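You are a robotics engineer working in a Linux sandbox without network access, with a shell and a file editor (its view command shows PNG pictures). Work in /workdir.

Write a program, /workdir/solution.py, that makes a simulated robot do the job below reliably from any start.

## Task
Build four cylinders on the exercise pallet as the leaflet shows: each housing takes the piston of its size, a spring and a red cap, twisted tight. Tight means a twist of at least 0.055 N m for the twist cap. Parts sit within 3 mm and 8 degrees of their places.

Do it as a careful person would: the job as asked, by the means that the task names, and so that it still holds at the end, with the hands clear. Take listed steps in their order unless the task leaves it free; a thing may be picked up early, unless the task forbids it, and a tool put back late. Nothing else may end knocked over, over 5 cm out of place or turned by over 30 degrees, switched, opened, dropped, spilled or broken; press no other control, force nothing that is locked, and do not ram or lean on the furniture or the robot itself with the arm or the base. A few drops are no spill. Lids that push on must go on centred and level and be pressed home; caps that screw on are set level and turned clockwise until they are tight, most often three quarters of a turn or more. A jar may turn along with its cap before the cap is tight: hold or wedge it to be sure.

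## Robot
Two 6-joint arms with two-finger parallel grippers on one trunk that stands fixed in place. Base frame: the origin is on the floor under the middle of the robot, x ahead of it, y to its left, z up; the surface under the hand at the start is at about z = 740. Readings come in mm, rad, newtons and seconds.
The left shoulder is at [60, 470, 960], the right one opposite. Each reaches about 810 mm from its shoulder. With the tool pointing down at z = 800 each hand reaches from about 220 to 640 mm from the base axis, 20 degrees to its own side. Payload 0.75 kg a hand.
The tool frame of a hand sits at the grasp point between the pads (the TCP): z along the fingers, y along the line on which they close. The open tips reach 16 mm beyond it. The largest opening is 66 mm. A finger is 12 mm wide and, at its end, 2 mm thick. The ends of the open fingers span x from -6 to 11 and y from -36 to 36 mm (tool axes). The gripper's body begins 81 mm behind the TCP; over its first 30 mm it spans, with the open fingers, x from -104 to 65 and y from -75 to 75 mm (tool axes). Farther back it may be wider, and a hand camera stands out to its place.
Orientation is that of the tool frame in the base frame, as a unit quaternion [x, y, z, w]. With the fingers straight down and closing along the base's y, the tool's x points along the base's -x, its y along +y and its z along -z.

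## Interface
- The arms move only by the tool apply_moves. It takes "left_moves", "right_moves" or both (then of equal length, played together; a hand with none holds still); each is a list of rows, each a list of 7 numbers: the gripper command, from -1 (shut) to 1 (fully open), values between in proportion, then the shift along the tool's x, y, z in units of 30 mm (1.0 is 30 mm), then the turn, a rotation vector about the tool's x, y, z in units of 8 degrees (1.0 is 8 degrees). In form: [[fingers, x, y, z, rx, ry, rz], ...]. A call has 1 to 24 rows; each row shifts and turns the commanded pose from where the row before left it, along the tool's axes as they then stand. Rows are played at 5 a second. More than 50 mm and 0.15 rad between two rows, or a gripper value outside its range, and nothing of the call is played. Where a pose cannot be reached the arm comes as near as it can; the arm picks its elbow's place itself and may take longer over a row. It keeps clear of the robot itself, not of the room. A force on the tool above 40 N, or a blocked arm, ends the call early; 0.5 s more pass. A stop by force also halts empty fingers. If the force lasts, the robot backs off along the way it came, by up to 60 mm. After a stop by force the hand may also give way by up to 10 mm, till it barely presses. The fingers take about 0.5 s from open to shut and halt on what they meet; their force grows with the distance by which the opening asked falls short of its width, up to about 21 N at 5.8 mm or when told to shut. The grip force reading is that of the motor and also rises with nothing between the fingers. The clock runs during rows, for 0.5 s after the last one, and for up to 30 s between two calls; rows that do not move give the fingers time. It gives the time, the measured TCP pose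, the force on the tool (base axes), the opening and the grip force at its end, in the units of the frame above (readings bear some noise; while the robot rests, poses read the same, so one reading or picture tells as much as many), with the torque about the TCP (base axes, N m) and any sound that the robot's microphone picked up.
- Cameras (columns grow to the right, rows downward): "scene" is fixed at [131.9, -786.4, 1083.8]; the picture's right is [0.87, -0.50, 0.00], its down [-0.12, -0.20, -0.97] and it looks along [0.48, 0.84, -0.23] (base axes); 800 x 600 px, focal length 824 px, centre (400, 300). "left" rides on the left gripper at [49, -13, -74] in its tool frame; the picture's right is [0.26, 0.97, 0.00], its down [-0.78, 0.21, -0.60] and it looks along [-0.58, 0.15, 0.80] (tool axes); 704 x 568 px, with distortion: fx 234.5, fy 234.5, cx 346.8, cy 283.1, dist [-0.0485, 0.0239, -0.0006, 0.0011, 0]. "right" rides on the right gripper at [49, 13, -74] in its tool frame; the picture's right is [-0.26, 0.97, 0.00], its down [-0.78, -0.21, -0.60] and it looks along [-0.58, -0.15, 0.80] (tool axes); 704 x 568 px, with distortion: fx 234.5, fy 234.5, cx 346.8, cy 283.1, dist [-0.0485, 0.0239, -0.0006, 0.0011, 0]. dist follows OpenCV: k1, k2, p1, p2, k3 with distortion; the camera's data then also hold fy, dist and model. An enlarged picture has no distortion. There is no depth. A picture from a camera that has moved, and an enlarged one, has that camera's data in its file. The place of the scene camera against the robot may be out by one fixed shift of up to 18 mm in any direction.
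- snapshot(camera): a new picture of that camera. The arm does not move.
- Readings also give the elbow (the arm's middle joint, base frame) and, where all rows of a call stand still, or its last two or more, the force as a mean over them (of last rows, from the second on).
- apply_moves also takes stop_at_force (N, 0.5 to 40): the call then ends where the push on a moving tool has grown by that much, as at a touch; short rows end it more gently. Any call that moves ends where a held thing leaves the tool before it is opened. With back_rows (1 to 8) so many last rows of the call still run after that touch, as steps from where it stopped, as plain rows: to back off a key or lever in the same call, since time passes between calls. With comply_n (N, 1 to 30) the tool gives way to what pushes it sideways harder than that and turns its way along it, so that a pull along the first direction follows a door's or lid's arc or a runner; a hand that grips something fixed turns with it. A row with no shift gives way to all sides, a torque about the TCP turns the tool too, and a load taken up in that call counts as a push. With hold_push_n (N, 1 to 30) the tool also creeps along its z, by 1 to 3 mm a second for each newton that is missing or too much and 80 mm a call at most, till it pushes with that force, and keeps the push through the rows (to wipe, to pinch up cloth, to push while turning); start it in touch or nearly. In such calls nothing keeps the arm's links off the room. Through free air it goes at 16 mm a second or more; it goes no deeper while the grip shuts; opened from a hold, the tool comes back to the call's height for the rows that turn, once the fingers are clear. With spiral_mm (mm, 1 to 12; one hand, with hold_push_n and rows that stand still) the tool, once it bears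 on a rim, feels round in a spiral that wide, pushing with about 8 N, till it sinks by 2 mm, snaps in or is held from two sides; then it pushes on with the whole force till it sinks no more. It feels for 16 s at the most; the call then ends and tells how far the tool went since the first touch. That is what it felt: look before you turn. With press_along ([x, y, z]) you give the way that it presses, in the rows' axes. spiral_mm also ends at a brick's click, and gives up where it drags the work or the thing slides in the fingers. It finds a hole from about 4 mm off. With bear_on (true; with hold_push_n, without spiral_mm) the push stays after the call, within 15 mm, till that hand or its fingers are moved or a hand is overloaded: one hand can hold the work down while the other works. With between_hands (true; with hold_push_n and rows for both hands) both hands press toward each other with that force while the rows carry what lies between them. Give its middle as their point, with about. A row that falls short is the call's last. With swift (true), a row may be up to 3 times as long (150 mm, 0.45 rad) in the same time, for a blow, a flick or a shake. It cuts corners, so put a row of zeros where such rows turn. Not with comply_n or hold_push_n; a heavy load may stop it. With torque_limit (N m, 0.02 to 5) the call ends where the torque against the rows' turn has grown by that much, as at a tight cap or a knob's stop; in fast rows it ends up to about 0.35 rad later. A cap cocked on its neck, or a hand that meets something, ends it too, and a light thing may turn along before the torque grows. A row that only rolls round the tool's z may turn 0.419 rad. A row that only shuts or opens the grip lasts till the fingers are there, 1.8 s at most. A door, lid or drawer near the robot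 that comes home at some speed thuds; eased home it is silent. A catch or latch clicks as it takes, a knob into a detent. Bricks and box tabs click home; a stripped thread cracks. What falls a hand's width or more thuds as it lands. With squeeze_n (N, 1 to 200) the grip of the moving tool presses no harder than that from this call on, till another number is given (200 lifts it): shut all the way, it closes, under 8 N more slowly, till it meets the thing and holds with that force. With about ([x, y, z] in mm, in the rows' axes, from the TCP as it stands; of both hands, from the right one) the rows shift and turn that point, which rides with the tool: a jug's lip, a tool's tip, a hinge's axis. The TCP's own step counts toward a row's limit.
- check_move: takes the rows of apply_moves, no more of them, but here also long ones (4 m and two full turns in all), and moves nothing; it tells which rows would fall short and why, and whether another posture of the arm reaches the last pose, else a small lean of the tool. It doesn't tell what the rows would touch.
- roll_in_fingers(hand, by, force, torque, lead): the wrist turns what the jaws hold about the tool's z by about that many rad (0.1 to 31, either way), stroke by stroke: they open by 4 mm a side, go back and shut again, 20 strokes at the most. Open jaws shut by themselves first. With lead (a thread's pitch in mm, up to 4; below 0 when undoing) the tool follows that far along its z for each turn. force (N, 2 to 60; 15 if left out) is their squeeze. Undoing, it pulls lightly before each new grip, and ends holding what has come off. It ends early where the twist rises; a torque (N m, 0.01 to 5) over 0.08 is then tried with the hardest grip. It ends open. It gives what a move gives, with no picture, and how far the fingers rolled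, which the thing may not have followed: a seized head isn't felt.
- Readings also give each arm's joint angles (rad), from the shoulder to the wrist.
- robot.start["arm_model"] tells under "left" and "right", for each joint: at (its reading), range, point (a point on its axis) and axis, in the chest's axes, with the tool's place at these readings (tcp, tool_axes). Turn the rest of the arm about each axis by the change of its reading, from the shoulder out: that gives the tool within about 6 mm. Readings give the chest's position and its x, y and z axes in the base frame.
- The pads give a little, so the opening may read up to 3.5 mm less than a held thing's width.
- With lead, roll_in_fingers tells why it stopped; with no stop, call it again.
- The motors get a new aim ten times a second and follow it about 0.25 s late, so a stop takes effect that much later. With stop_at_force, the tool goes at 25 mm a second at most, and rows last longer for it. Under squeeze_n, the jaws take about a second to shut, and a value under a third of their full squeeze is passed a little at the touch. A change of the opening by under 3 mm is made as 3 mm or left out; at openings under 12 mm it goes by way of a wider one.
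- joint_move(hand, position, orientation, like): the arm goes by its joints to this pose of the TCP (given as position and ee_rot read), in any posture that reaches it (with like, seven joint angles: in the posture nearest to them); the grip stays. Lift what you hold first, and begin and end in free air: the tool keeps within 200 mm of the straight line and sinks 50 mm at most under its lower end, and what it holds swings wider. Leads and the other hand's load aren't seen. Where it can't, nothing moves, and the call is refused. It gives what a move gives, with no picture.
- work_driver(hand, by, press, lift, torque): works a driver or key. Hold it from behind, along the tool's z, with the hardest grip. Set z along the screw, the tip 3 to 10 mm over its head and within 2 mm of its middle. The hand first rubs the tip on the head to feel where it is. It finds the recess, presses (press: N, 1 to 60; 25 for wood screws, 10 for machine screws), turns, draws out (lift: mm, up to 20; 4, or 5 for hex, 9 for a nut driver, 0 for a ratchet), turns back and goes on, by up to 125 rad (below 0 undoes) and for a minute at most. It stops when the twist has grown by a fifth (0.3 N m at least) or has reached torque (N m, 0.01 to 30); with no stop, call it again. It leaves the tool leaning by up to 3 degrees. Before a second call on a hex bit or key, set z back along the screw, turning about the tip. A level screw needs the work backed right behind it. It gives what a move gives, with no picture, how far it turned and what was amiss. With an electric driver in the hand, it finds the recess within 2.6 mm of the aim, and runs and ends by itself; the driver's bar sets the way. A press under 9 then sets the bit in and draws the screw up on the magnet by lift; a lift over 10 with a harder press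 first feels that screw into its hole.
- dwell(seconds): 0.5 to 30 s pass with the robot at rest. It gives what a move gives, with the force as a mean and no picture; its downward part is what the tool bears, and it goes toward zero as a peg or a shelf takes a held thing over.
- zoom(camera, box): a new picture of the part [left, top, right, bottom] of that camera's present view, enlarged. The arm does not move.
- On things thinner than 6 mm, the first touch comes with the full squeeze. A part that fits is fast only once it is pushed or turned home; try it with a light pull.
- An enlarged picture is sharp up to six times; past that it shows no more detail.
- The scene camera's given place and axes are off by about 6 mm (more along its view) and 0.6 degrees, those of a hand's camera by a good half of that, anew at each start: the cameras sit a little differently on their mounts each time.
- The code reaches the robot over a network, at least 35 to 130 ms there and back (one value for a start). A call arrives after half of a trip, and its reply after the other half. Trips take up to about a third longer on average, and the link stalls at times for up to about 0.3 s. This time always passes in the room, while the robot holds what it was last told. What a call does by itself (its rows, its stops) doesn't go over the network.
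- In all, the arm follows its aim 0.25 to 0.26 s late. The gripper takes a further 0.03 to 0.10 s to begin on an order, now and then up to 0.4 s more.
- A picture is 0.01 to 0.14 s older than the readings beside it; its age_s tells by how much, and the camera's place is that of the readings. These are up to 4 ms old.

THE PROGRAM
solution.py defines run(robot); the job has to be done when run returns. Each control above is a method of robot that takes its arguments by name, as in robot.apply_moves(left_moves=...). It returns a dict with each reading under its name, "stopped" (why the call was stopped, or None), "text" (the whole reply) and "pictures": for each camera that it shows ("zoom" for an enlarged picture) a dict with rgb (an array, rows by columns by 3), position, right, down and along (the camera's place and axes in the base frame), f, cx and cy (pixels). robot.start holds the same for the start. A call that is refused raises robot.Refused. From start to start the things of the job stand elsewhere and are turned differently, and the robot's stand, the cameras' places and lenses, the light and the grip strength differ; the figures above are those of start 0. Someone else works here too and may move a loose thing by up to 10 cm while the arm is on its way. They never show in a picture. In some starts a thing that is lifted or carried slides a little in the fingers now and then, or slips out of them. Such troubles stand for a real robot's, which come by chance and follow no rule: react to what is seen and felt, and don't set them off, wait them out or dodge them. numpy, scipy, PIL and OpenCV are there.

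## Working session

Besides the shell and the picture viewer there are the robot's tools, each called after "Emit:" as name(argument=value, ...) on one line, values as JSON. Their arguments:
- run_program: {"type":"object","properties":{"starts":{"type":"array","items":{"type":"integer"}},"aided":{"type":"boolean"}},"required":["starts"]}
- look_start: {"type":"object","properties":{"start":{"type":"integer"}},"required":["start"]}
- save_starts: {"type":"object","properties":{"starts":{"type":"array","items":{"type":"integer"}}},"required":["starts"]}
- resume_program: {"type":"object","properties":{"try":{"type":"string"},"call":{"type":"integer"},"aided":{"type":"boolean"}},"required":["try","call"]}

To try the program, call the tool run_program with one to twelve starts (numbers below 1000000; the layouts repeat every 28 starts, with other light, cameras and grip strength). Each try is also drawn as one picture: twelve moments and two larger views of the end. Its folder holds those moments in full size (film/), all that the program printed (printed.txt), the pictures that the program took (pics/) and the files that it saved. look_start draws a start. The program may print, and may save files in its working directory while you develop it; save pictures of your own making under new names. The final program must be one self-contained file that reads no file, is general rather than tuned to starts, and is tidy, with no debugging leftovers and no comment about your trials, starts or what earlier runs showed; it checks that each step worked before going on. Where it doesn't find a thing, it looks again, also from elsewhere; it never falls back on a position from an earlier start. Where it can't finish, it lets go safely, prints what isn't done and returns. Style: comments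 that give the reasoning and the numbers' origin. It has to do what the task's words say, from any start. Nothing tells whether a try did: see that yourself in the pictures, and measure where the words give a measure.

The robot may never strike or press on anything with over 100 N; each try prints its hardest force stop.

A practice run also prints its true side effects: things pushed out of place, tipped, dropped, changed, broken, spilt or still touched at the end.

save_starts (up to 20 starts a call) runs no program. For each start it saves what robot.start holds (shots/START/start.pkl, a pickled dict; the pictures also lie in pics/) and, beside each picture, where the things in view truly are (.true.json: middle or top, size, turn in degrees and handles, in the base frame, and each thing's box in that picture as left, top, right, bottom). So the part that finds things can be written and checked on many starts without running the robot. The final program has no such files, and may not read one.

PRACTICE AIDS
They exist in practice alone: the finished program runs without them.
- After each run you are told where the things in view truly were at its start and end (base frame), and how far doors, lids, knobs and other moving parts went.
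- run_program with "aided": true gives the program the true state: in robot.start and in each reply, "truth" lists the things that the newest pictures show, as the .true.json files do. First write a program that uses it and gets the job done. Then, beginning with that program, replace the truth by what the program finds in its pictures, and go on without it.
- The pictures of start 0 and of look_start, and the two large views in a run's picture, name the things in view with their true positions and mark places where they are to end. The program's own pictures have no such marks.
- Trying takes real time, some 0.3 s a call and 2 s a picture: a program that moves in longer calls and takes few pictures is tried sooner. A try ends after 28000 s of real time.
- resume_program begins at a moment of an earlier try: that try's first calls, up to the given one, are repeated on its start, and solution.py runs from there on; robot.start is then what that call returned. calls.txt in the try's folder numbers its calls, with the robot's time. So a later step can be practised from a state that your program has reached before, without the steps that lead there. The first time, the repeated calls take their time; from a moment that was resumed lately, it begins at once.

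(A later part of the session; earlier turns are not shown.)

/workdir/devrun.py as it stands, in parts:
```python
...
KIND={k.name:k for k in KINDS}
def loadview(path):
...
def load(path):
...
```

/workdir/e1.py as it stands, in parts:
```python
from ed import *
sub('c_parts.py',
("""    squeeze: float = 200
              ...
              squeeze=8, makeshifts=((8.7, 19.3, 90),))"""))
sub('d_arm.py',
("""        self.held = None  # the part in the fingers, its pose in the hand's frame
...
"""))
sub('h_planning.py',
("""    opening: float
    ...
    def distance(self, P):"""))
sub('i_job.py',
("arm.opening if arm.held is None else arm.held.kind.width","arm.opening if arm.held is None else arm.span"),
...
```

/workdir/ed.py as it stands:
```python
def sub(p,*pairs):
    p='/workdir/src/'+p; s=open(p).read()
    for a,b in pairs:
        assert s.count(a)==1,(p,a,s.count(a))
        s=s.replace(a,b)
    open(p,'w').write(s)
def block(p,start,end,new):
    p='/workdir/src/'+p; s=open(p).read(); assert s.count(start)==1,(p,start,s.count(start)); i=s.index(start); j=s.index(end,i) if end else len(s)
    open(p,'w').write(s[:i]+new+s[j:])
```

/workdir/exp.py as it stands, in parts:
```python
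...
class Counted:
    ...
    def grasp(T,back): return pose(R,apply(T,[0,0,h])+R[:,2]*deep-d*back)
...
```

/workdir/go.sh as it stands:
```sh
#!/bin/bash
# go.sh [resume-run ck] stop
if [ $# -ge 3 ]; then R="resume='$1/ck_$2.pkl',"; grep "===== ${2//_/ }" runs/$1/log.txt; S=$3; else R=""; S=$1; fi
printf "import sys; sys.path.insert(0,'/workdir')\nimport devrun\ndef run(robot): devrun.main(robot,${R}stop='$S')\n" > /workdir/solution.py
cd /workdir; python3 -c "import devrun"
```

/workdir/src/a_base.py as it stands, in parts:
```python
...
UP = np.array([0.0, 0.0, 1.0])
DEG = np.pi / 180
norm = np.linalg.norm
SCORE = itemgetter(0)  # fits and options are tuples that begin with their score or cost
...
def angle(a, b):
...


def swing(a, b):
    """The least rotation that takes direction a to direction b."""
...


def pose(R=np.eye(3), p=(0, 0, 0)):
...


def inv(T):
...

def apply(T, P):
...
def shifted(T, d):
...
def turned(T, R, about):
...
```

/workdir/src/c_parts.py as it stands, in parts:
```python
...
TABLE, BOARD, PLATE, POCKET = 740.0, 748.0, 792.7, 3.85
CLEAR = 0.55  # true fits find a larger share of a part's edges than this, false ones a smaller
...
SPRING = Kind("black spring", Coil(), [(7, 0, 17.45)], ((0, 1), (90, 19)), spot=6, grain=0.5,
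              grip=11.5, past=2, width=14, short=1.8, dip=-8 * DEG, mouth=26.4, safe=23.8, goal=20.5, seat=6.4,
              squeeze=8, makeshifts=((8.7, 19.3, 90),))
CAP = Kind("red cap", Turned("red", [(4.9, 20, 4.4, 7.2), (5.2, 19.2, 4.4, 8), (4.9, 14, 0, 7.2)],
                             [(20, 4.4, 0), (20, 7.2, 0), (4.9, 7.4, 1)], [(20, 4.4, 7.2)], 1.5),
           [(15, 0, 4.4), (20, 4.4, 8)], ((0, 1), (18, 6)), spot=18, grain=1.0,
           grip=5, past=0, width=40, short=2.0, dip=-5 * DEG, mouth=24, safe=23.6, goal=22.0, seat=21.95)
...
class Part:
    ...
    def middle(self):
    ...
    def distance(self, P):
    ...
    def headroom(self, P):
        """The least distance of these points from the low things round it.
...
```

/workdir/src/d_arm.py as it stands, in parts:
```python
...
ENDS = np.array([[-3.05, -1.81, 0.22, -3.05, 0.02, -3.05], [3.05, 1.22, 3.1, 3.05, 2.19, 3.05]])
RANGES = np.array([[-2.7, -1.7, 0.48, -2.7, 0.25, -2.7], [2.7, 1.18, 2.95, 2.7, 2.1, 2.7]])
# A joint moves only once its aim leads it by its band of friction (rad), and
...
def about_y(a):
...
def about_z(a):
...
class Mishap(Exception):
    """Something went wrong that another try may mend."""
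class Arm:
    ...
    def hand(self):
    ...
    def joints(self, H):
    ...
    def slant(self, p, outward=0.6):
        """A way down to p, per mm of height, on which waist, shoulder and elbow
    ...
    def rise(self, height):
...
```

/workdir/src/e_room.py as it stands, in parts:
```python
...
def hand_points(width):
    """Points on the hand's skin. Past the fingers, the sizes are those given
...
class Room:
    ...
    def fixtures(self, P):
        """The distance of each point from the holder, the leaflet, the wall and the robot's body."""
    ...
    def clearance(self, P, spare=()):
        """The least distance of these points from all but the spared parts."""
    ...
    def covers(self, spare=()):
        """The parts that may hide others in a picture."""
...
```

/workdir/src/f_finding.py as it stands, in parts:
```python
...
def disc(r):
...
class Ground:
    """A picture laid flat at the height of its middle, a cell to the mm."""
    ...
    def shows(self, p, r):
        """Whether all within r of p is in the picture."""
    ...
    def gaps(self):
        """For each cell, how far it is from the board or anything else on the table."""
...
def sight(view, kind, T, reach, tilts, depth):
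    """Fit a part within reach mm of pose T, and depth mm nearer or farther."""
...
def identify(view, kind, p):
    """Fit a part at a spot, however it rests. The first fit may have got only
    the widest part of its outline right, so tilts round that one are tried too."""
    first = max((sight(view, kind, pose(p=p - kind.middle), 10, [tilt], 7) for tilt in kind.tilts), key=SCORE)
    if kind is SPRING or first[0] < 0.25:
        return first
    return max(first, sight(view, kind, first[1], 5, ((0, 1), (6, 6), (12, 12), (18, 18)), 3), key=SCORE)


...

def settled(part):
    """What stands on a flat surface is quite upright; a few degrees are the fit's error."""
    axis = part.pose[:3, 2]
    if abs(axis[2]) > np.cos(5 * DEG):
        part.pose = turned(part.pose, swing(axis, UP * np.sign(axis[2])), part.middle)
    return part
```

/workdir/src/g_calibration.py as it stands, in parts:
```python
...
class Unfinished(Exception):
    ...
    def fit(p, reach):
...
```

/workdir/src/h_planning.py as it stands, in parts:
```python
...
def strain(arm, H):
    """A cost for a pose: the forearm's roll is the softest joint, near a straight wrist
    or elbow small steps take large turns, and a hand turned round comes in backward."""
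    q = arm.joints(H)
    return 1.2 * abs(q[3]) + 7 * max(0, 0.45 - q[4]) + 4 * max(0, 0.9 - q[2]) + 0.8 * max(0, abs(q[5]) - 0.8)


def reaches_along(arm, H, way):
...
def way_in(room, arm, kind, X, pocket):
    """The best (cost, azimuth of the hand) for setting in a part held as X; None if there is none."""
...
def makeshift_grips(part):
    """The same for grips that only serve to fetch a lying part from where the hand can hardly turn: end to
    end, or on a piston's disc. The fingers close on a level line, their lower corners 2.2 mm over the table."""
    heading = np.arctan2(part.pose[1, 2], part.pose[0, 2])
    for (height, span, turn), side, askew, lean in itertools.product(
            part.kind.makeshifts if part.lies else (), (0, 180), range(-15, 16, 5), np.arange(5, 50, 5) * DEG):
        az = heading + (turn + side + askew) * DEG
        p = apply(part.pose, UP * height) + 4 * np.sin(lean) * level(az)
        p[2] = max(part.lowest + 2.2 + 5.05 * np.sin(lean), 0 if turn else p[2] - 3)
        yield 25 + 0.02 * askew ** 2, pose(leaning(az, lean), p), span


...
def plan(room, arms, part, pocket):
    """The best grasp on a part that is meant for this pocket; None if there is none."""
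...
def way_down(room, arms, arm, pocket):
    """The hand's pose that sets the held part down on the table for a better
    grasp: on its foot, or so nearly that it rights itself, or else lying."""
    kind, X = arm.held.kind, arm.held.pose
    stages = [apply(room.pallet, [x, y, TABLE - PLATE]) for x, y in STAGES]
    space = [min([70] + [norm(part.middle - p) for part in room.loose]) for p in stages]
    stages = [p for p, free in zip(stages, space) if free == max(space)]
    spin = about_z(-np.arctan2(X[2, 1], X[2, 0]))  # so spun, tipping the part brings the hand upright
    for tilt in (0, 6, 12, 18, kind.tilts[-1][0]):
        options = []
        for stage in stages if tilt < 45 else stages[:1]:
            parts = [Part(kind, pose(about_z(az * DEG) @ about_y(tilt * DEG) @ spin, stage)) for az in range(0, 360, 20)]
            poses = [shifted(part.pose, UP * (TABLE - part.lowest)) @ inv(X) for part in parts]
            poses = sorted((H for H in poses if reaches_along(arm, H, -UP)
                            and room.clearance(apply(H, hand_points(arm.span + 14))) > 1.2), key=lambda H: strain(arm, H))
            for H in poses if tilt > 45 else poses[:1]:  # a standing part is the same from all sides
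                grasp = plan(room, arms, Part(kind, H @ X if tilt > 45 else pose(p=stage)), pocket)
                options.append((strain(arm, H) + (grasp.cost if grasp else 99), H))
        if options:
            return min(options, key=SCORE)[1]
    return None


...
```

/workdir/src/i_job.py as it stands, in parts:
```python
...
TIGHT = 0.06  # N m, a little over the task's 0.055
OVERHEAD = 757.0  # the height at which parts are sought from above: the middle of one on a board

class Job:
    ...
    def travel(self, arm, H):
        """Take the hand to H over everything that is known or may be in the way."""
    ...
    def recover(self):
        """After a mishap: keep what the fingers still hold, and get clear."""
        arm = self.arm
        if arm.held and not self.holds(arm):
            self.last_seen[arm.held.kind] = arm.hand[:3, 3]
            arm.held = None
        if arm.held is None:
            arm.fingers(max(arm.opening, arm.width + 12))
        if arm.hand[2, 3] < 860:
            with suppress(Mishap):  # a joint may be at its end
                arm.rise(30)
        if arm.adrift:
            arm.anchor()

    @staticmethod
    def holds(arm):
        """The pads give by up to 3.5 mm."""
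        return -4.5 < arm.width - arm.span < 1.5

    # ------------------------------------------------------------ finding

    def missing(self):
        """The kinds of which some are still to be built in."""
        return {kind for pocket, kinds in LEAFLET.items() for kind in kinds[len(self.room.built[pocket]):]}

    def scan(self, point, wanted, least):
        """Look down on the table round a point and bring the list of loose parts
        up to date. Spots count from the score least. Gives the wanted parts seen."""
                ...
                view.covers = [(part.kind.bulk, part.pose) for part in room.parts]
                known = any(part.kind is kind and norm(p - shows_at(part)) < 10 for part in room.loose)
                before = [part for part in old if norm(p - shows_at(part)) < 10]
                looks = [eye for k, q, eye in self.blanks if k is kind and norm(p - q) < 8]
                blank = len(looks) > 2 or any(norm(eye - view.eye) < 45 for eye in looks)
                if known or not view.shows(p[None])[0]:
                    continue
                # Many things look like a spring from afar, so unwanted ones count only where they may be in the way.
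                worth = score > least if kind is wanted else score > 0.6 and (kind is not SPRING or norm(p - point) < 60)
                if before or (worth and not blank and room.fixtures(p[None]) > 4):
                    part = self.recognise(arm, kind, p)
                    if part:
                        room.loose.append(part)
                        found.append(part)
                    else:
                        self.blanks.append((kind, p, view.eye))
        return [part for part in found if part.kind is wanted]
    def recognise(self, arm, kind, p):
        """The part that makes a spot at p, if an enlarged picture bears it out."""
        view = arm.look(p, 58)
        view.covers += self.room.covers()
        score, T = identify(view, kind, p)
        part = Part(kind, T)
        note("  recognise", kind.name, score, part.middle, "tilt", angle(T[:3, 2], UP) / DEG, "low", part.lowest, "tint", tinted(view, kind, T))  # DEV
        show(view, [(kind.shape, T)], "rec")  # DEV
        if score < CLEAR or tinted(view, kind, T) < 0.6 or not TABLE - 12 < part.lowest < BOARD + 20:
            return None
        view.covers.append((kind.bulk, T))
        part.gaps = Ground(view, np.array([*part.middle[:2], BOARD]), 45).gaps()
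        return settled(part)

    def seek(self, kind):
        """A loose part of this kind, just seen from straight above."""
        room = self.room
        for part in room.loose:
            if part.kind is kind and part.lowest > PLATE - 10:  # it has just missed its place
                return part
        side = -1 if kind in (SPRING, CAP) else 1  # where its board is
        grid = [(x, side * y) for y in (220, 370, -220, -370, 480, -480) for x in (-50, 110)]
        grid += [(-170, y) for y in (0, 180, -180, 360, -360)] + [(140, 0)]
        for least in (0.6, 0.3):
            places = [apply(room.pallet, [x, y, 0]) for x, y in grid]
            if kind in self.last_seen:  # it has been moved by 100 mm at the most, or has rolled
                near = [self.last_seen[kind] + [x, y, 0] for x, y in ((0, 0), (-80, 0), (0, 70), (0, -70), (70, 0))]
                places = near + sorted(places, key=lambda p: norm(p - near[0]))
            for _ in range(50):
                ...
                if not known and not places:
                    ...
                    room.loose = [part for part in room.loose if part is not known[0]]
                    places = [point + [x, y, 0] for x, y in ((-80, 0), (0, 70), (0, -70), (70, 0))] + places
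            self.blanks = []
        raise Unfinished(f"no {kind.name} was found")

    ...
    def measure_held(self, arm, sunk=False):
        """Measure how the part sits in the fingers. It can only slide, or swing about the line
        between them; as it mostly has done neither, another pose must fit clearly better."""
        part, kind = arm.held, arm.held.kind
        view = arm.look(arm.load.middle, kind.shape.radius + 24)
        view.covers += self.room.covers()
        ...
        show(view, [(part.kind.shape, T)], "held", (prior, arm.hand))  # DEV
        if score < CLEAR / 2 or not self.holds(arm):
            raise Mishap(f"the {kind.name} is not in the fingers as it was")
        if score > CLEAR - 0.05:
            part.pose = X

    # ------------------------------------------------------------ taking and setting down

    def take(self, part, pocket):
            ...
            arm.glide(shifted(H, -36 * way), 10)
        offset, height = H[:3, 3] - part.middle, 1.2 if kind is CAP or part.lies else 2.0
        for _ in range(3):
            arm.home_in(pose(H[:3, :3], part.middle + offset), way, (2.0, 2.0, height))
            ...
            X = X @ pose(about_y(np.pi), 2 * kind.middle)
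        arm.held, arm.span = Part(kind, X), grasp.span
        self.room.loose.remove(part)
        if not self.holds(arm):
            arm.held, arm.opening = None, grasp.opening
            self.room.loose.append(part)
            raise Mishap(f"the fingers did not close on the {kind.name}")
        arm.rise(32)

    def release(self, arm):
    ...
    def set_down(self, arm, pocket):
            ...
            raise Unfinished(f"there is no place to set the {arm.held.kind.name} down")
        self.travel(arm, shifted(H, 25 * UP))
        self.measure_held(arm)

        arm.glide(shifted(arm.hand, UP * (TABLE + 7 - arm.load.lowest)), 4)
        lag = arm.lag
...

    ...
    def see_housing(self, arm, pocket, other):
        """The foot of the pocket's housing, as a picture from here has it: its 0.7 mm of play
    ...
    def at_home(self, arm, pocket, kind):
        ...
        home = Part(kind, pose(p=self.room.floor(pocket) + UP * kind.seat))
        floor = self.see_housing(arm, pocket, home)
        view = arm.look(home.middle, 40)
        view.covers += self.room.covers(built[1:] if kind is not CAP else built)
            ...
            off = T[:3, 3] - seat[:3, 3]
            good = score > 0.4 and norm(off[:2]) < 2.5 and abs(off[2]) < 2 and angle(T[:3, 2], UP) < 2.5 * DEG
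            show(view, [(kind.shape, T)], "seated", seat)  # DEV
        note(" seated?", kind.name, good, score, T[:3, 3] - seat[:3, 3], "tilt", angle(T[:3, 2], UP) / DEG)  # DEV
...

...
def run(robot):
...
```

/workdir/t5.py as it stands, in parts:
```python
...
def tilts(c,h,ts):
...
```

View /workdir/v/m.png

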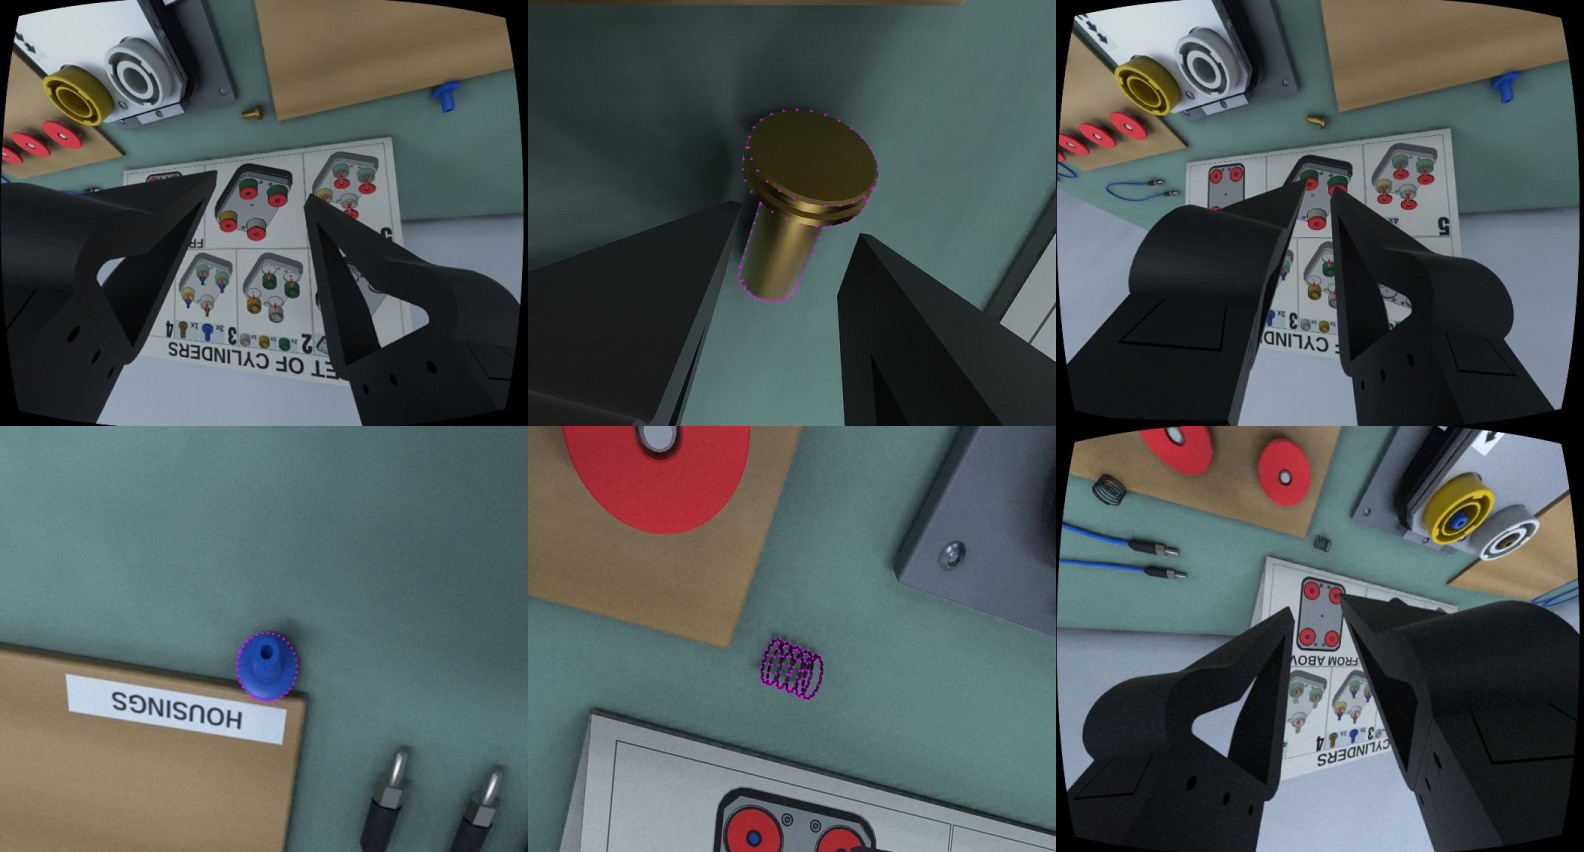

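```bash
cd /workdir; cat > e2.py <<'EOF'
from ed import *
sub('h_planning.py',
("range(-15, 16, 5), np.arange(5, 50, 5) * DEG):","range(-42, 43, 7), np.arange(5, 50, 5) * DEG):"),
("yield 25 + 0.02 * askew ** 2,","yield 26 + 0.008 * askew ** 2,"),
("""    end, or on a piston's disc. The fingers close on a level line, their lower corners 2.2 mm over the table.\"\"\"""",
"""    end, or on a piston's disc. The fingers close on a level line, their lower corners 2.2 mm over the table.
    If they close askew, the part turns or is held by its corners.\"\"\""""),
("""    for tilt in (0, 6, 12, 18, kind.tilts[-1][0]):""","""    for tilt in (0, 6, 12, 18, *(kind.tilts[-1][0] + more for more in (0, 8, -8, 16, -16, 24, 32))):"""))
sub('f_finding.py',
("""    first = max((sight(view, kind, pose(p=p - kind.middle), 10, [tilt], 7) for tilt in kind.tilts), key=SCORE)
    if kind is SPRING or first[0] < 0.25:
        return first
    return max(first, sight(view, kind, first[1], 5, ((0, 1), (6, 6), (12, 12), (18, 18)), 3), key=SCORE)
""","""    def worth(fit):  # a bare disc also fits upside down
        return fit[0] * (kind is SPRING or fit[1][2, 2] > -0.7)

    first = max((sight(view, kind, pose(p=p - kind.middle), 10, [tilt], 7) for tilt in kind.tilts), key=worth)
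    if kind is SPRING or first[0] < 0.25:
        return first
    return max(first, sight(view, kind, first[1], 5, ((0, 1), (6, 6), (12, 12), (18, 18)), 3), key=worth)
"""),
("""def settled(part):
    \"\"\"What stands on a flat surface is quite upright; a few degrees are the fit's error.\"\"\"
    axis = part.pose[:3, 2]
    if abs(axis[2]) > np.cos(5 * DEG):
        part.pose = turned(part.pose, swing(axis, UP * np.sign(axis[2])), part.middle)
    return part
""","""def settled(part, eye, trust):
    \"\"\"What stands on a flat surface is quite upright, and what lies on the table rests on it: a few
    degrees are the fit's error, and so is a distance from the eye that is more than trust mm out.\"\"\"
    axis, height = part.pose[:3, 2], part.lowest - TABLE
    if abs(axis[2]) > np.cos(5 * DEG):
        part.pose = turned(part.pose, swing(axis, UP * np.sign(axis[2])), part.middle)
    elif height < 4:
        ray = eye - part.middle
        part.pose = shifted(part.pose, ray / ray[2] * (np.clip(height, -trust, trust) - height))
    return part
"""))
sub('i_job.py',
("""        view.covers.append((kind.bulk, T))
        part.gaps = Ground(view, np.array([*part.middle[:2], BOARD]), 45).gaps()
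        return settled(part)
""","""        view.covers.append((kind.bulk, T))
        settled(part, view.eye, 0)
        part.gaps = Ground(view, np.array([*part.middle[:2], BOARD]), 45).gaps()
        return part
"""),
("        settled(part)\n","        settled(part, view.eye, 1.0)\n"),
("""        if arm.held and not self.holds(arm):""","""        if arm.held and arm.width < EMPTY:"""),
("""    @staticmethod
    def holds(arm):
        \"\"\"The pads give by up to 3.5 mm.\"\"\"
        return -4.5 < arm.width - arm.span < 1.5

""",""),
("""OVERHEAD = 757.0""","""EMPTY = 4.0  # shut fingers read less than this with nothing between them; on a rod they read 7
OVERHEAD = 757.0"""),
("""        between them; as it mostly has done neither, another pose must fit clearly better.\"\"\"
        part, kind = arm.held, arm.held.kind
""","""        between them; as it mostly has done neither, another pose must fit clearly better. True if it shows.\"\"\"
        part, kind = arm.held, arm.held.kind
        if arm.width < EMPTY:
            raise Mishap(f"the {kind.name} has slipped out")
"""),
("""        if score < CLEAR / 2 or not self.holds(arm):
            raise Mishap(f"the {kind.name} is not in the fingers as it was")
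        if score > CLEAR - 0.05:
            part.pose = X
""","""        if score > CLEAR - 0.05:
            part.pose = X
        return score > CLEAR / 2
"""),
("""        offset, height = H[:3, 3] - part.middle, 1.2 if kind is CAP or part.lies else 2.0
""","""        # On a lying part, too low only brushes the table, but too high misses it.
        offset, height = H[:3, 3] - part.middle - 0.5 * UP * part.lies, 1.2 if kind is CAP or part.lies else 2.0
"""),
("""        arm.held, arm.span = Part(kind, X), grasp.span
        self.room.loose.remove(part)
        if not self.holds(arm):
            arm.held, arm.opening = None, grasp.opening
            self.room.loose.append(part)
            raise Mishap(f"the fingers did not close on the {kind.name}")
        arm.rise(32)
""","""        # The pads give by up to 3.5 mm; a makeshift grip may have any width.
        if not (-4.5 < arm.width - kind.width < 1.5 if grasp.span == kind.width else arm.width > EMPTY):
            arm.opening = grasp.opening
            raise Mishap(f"the fingers did not close on the {kind.name}")
        arm.held, arm.span = Part(kind, X), grasp.span
        self.room.loose.remove(part)
        arm.rise(32)
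"""),
("""        self.travel(arm, shifted(H, 25 * UP))
        self.measure_held(arm)

""","""        self.travel(arm, shifted(H, 25 * UP))
        self.measure_held(arm)
"""),
("""        self.measure_held(arm)
        floor = self.see_housing(arm, pocket, arm.load)
""","""        if not self.measure_held(arm):
            return False
        floor = self.see_housing(arm, pocket, arm.load)
"""),
("""        floor = self.see_housing(arm, pocket, home)
""","""        floor = self.room.floor(pocket) if kind is CAP else self.see_housing(arm, pocket, home)  # a cap hides the housing's rims
"""),
("""            good = score > 0.4 and norm(off[:2]) < 2.5 and abs(off[2]) < 2 and angle(T[:3, 2], UP) < 2.5 * DEG
""","""            good = score > 0.4 and norm(off[:2]) < 3.2 and -4 < off[2] < 1.8 and angle(T[:3, 2], UP) < 2.5 * DEG
"""),
("""                worth = score > least if kind is wanted else""","""                strayed = kind in self.last_seen and norm(p - self.last_seen[kind]) < 120
                worth = (score > least or strayed) if kind is wanted else"""),
("""                    places = [point + [x, y, 0] for x, y in ((-80, 0), (0, 70), (0, -70), (70, 0))] + places
""","""                    self.last_seen[kind] = point
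                    places = [point + [x, y, 0] for x, y in ((0, 0), (-80, 0), (0, 70), (0, -70), (70, 0))] + places
"""))
EOF
python3 e2.py; cat > t70.py <<'EOF'
from devrun import *
from multiprocessing import Pool
CASES=[('050_start219','1_far_left',164,'far left'),('050_start219','1_far_left',249,'far left'),('050_start208','1_far_left',146,'far left'),('050_start202','2_near_right',592,'near right'),('050_start215','1_near_right',245,'near right'),('050_start218','1_near_right',239,'near right')]
def one(c):
    (run,ck,n,pocket),extra=c
    job=load(f'{run}/ck_{ck}.pkl'); room=job.room; room.tried=[]
    v,items,_=loadview(glob.glob(f'runs/{run}/x{n:04d}_rec.npz')[0]); kind=KIND[items[0][0]]; part=Part(kind,items[0][1])
    room.loose=[p for p in room.loose if norm(p.middle-part.middle)>30]
    v.covers.append((kind.bulk,part.pose)); settled(part,v.eye,0); part.gaps=Ground(v,np.array([*part.middle[:2],BOARD]),45).gaps()
    part.pose=turned(part.pose,about_z(extra*DEG),part.middle); head=np.arctan2(part.pose[1,2],part.pose[0,2])/DEG
    t=time.time(); chain=[]
    for hop in range(4):
        g=plan(room,job.arms,part,pocket)
        if g is None: chain.append('NONE'); break
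        a=g.arm; a.held=Part(kind,inv(g.hand)@part.pose); a.span=g.span
        if kind is SPRING and a.held.pose[2,2]>0: a.held.pose=a.held.pose@pose(about_y(np.pi),2*kind.middle)
        q=a.joints(g.hand); chain.append('%s%.0f/s%.0f/l%.0f/a%.0f'%(a.side[0],g.cost,g.span,np.arccos(-g.hand[2,2])/DEG,np.arcsin(abs(a.held.pose[1,2]))/DEG)+('*' if abs(q[5])>1.8 else ''))
        if g.span==kind.width and way_in(room,a,kind,a.held.pose,pocket): break
        H=way_down(room,job.arms,a,pocket)
        if H is None: chain.append('NODOWN'); break
        T=H@a.held.pose; part=Part(kind,T if angle(T[:3,2],UP)>.8 else pose(p=[*T[:2,3],TABLE]))
    else: chain.append('LOOP')
    return '%s %s %d head %.0f %s %.0fs'%(run[-3:],kind.name,extra,head,' '.join(chain),time.time()-t)
if __name__=='__main__':
    for r in Pool(2).map(one,[(c,e) for c in CASES for e in eval(sys.argv[1])],1): print(r)
EOF
export OMP_NUM_THREADS=1; time python3 t70.py "range(0,360,60)"
```

```text
219 brass piston 0 head -88 l36/s16/l40/a21 r20/s8/l45/a0 l1/s8/l30/a0 5s
219 brass piston 60 head -28 l29/s16/l25/a0 r21/s8/l47/a0 l1/s8/l30/a0 8s
219 brass piston 120 head 32 l33/s25/l35/a79 l21/s8/l47/a0 l2/s8/l30/a0* 10s
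219 brass piston 180 head 92 l40/s16/l45/a21 NODOWN 1s
219 brass piston 240 head 152 l27/s8/l31/a0 l2/s8/l30/a0* 2s
219 brass piston 300 head -148 l33/s25/l35/a79 l20/s8/l32/a0 l2/s8/l30/a0* 10s
219 brass piston 0 head -114 l34/s25/l40/a73 l21/s8/l32/a0 l2/s8/l30/a0* 9s
219 brass piston 60 head -54 l32/s16/l40/a7 r22/s8/l47/a0 l1/s8/l30/a0 4s
219 brass piston 120 head 6 l41/s25/l45/a61 l20/s8/l45/a0 l2/s8/l30/a0 6s
219 brass piston 180 head 66 l34/s25/l40/a73 l8/s8/l49/a0 6s
219 brass piston 240 head 126 l21/s8/l44/a0* l2/s8/l30/a0* 1s
219 brass piston 300 head -174 l41/s25/l45/a61 l3/s8/l46/a0 6s
208 brass piston 0 head -10 l32/s16/l30/a0 r21/s8/l47/a0 l1/s8/l30/a0 7s
208 brass piston 60 head 50 l33/s25/l35/a74 l21/s8/l47/a0 l2/s8/l30/a0 11s
208 brass piston 120 head 110 l36/s25/l40/a68 l3/s8/l46/a0 7s
208 brass piston 180 head 170 l20/s8/l38/a0* l2/s8/l30/a0 2s
208 brass piston 240 head -130 l33/s25/l35/a74 l8/s8/l49/a0 6s
208 brass piston 300 head -70 l36/s25/l40/a68 l21/s8/l32/a0 l2/s8/l30/a0 9s
202 black spring 0 head 83 NONE 0s
202 black spring 60 head 143 NONE 0s
202 black spring 120 head -157 r20/s14/l46/a0* 0s
202 black spring 180 head -97 NONE 0s
202 black spring 240 head -37 NONE 0s
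202 black spring 300 head 23 r20/s14/l44/a0* 0s
215 blue piston 0 head -91 l33/s20/l40/a20 r20/s8/l48/a0 l0/s8/l25/a0 5s
215 blue piston 60 head -31 l30/s20/l30/a7 r13/s8/l47/a0 4s
215 blue piston 120 head 29 l36/s25/l35/a76 l13/s8/l47/a0 7s
215 blue piston 180 head 89 l35/s8/l28/a0 l14/s8/l47/a0 5s
215 blue piston 240 head 149 l28/s20/l30/a7 l13/s8/l47/a0 5s
215 blue piston 300 head -151 l36/s25/l35/a76 r13/s8/l47/a0 7s
218 blue piston 0 head 4 l29/s20/l40/a7 r14/s8/l47/a0 3s
218 blue piston 60 head 64 l31/s25/l40/a78 l13/s8/l47/a0 6s
218 blue piston 120 head 124 l34/s8/l40/a0* r0/s8/l25/a0 1s
218 blue piston 180 head -176 l19/s8/l42/a0* r0/s8/l25/a0 1s
218 blue piston 240 head -116 l31/s25/l40/a78 r14/s8/l47/a0 6s
218 blue piston 300 head -56 l30/s20/l40/a7 r20/s8/l45/a0 l0/s8/l25/a0 4s
real	1m25.152s
user	2m41.004s
sys	0m0.378s
```

```bash
cd /workdir; cat > t71.py <<'EOF'
from t70 import *
run,ck,n,pocket=CASES[3]
job=load(f'{run}/ck_{ck}.pkl'); room=job.room; room.tried=[]
v,items,_=loadview(glob.glob(f'runs/{run}/x{n:04d}_rec.npz')[0]); kind=KIND[items[0][0]]; part=Part(kind,items[0][1])
room.loose=[p for p in room.loose if norm(p.middle-part.middle)>30]
v.covers.append((kind.bulk,part.pose)); settled(part,v.eye,0); part.gaps=Ground(v,np.array([*part.middle[:2],BOARD]),45).gaps()
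arm=job.arms[1]; print(part.middle,part.lowest,arm.errors[:9]/DEG,arm.errors[9:],room.pallet[:3,3],[ (p.kind.name,p.middle) for p in room.loose])
for c,H,span in makeshift_grips(part):
    q=arm.joints(H)
    if q[2]>0.3 and H[0,2]>0:
        P=apply(H,hand_points(span+11))
        print('az %.0f lean %.0f'%(np.arctan2(H[1,2],H[0,2])/DEG,np.arccos(-H[2,2])/DEG),np.round(q,2).tolist(),'table %.1f fix %.1f all %.1f soft %.1f own %.1f'%(P[:,2].min()-TABLE,room.fixtures(P).min(),room.clearance(P,[part]),part.headroom(P),part.distance(P)),reaches_along(arm,H,arm.slant(H[:3,3])))
EOF
python3 t71.py
```

```text
[662.3 -67.8 746.9] 740.0 [-1.4 -0.2  0.2  3.8  1.  -0.   0.2  0.1  0. ] [ 0.1 -0.2 -0.4] [516.8  35.8 792.7] [('red cap', array([ 606.4, -265.4,  762.7])), ('red cap', array([ 606.5, -195.7,  762.3])), ('red cap', array([ 606.6, -126.1,  761.9])), ('red cap', array([ 606.5, -335. ,  761.9]))]
az 7 lean 45 [0.72, 1.32, 0.51, -0.69, 0.7, 0.92] table 2.2 fix -0.3 all -3.2 soft 1.0 own 5.4 False
az 14 lean 40 [0.69, 1.33, 0.44, -0.45, 0.73, 0.61] table 2.2 fix 0.8 all -5.1 soft 0.6 own 4.8 False
az 14 lean 45 [0.7, 1.25, 0.65, -0.63, 0.55, 0.8] table 2.2 fix -0.3 all -2.1 soft -0.1 own 4.7 False
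az 21 lean 40 [0.66, 1.28, 0.56, -0.35, 0.63, 0.43] table 2.2 fix 6.7 all 2.2 soft 2.4 own 4.4 False
az 21 lean 45 [0.67, 1.21, 0.74, -0.5, 0.45, 0.59] table 2.2 fix 3.3 all 2.2 soft 1.4 own 4.4 False
az 28 lean 40 [0.64, 1.25, 0.61, -0.2, 0.57, 0.2] table 2.2 fix 9.6 all 2.2 soft 4.3 own 4.5 False
az 28 lean 45 [0.64, 1.19, 0.78, -0.28, 0.38, 0.28] table 2.2 fix 8.5 all 2.2 soft 1.4 own 4.5 False
az 35 lean 40 [0.61, 1.25, 0.62, -0.03, 0.56, -0.06] table 2.2 fix 11.1 all 0.8 soft 5.3 own 4.4 False
az 35 lean 45 [0.61, 1.19, 0.79, 0.0, 0.37, -0.09] table 2.2 fix 10.5 all 2.2 soft 1.4 own 4.4 False
```

```bash
cd /workdir; cat > e3.py <<'EOF'
from ed import *
sub('d_arm.py',("[2.7, 1.18, 2.95,","[2.7, 1.2, 2.95,"))
sub('h_planning.py',
("""    or elbow small steps take large turns, and a hand turned round comes in backward.\"\"\"
    q = arm.joints(H)
    return 1.2 * abs(q[3]) + 7 * max(0, 0.45 - q[4]) + 4 * max(0, 0.9 - q[2]) + 0.8 * max(0, abs(q[5]) - 0.8)
""","""    or elbow small steps take large turns, the shoulder ends soon, and a hand turned round comes in backward.\"\"\"
    q = arm.joints(H)
    return 1.2 * abs(q[3]) + np.maximum([0.45 - q[4], 0.9 - q[2], q[1] - 1.16, abs(q[5]) - 0.8], 0) @ [7, 4, 80, 0.8]
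"""),
("""range(-42, 43, 7), np.arange(5, 50, 5) * DEG):""","""range(-42, 43, 7), leans):"""),
("""    heading = np.arctan2(part.pose[1, 2], part.pose[0, 2])
""","""    heading = np.arctan2(part.pose[1, 2], part.pose[0, 2])
    leans = np.outer([1, -1], [10, 20, 30, 35, 40, 43, 45, 47, 49]).ravel() * DEG
"""),
("5.05 * np.sin(lean), 0 if","5.05 * abs(np.sin(lean)), 0 if"),
("""    spin = about_z(-np.arctan2(X[2, 1], X[2, 0]))  # so spun, tipping the part brings the hand upright
    for tilt in (0, 6, 12, 18, *(kind.tilts[-1][0] + more for more in (0, 8, -8, 16, -16, 24, 32))):
        options = []
""","""    lying = sorted(itertools.product(range(-16, 33, 8), range(-36, 37, 12)), key=norm)
    for tilt, spin in [(0, 0), (6, 0), (12, 0), (18, 0)] + [(kind.tilts[-1][0] + more, spin) for more, spin in lying]:
        R = about_y(tilt * DEG) @ about_z(spin * DEG - np.arctan2(X[2, 1], X[2, 0]))  # tipped so as to bring the hand upright
        options = []
"""),
("pose(about_z(az * DEG) @ about_y(tilt * DEG) @ spin, stage))","pose(about_z(az * DEG) @ R, stage))"))
EOF
python3 e3.py; export OMP_NUM_THREADS=1; time python3 t70.py "range(0,360,36)" | grep "spring\|NO\|LOOP"; python3 -c "
import pickle;s=pickle.load(open('shots/6/start.pkl','rb'));print(s['arm_model']['right']['joints'] if 'joints' in s['arm_model']['right'] else s['arm_model']['right'])" | cut -c1-900
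```

```text
202 black spring 0 head 83 r51/s19/l47/a55 r3/s14/l49/a0 6s
202 black spring 36 head 119 r39/s19/l45/a76* r6/s14/l47/a0 7s
202 black spring 72 head 155 r48/s19/l47/a62 r6/s14/l47/a0 5s
202 black spring 108 head -169 NONE 0s
202 black spring 144 head -133 r18/s14/l46/a0* 0s
202 black spring 180 head -97 r51/s19/l47/a55 r6/s14/l47/a0 5s
202 black spring 216 head -61 r39/s19/l45/a76* r6/s14/l47/a0 8s
202 black spring 252 head -25 r48/s19/l47/a62 r6/s14/l47/a0 5s
202 black spring 288 head 11 NONE 0s
202 black spring 324 head 47 r17/s14/l44/a0* 0s
{'at': [0.95941, 0.53529, 0.0, 1.07093, -0.00052, 1.5523, 0.95574], 'range': [[-3.05433, 3.05433], [-1.81514, 1.22173], [0.0, 0.0], [0.03491, 3.10669], [-3.05433, 3.05433], [-1.8326, 2.19911], [-3.05433, 3.05433]], 'point': [[60.0, -470.0, -48.1], [60.0, -470.0, 0.0], [60.0, -470.0, 0.0], [177.2, -302.8, 227.7], [292.0, -139.1, 220.6], [349.3, -57.3, 217.1], [348.4, -58.7, 112.3]], 'axis': [[0.0, 0.0, 1.0], [-0.8189, 0.574, 0.0], [0.0, 0.0, 0.0], [-0.8189, 0.574, 0.0], [0.5736, 0.8183, -0.0354], [-0.8189, 0.574, -0.0006], [-0.0093, -0.0142, -0.9999]], 'slides': [False, False, False, False, False, False, False], 'tcp': [347.5, -60.1, 17.3], 'tool_axes': [[-1.0, -0.0028, 0.0085], [-0.0029, 0.9999, -0.0142], [-0.0085, -0.0142, -0.9999]]}
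real	3m0.442s
user	5m56.913s
sys	0m0.130s
```

```bash
cd /workdir; python3 - <<'EOF'
from ed import *
sub('c_parts.py',("makeshifts=((8.7, 19.3, 90),))","makeshifts=((8.7, 18, 0), (8.7, 19, 90)))"))
EOF
./go.sh zzz
```

```text
(no output)
```

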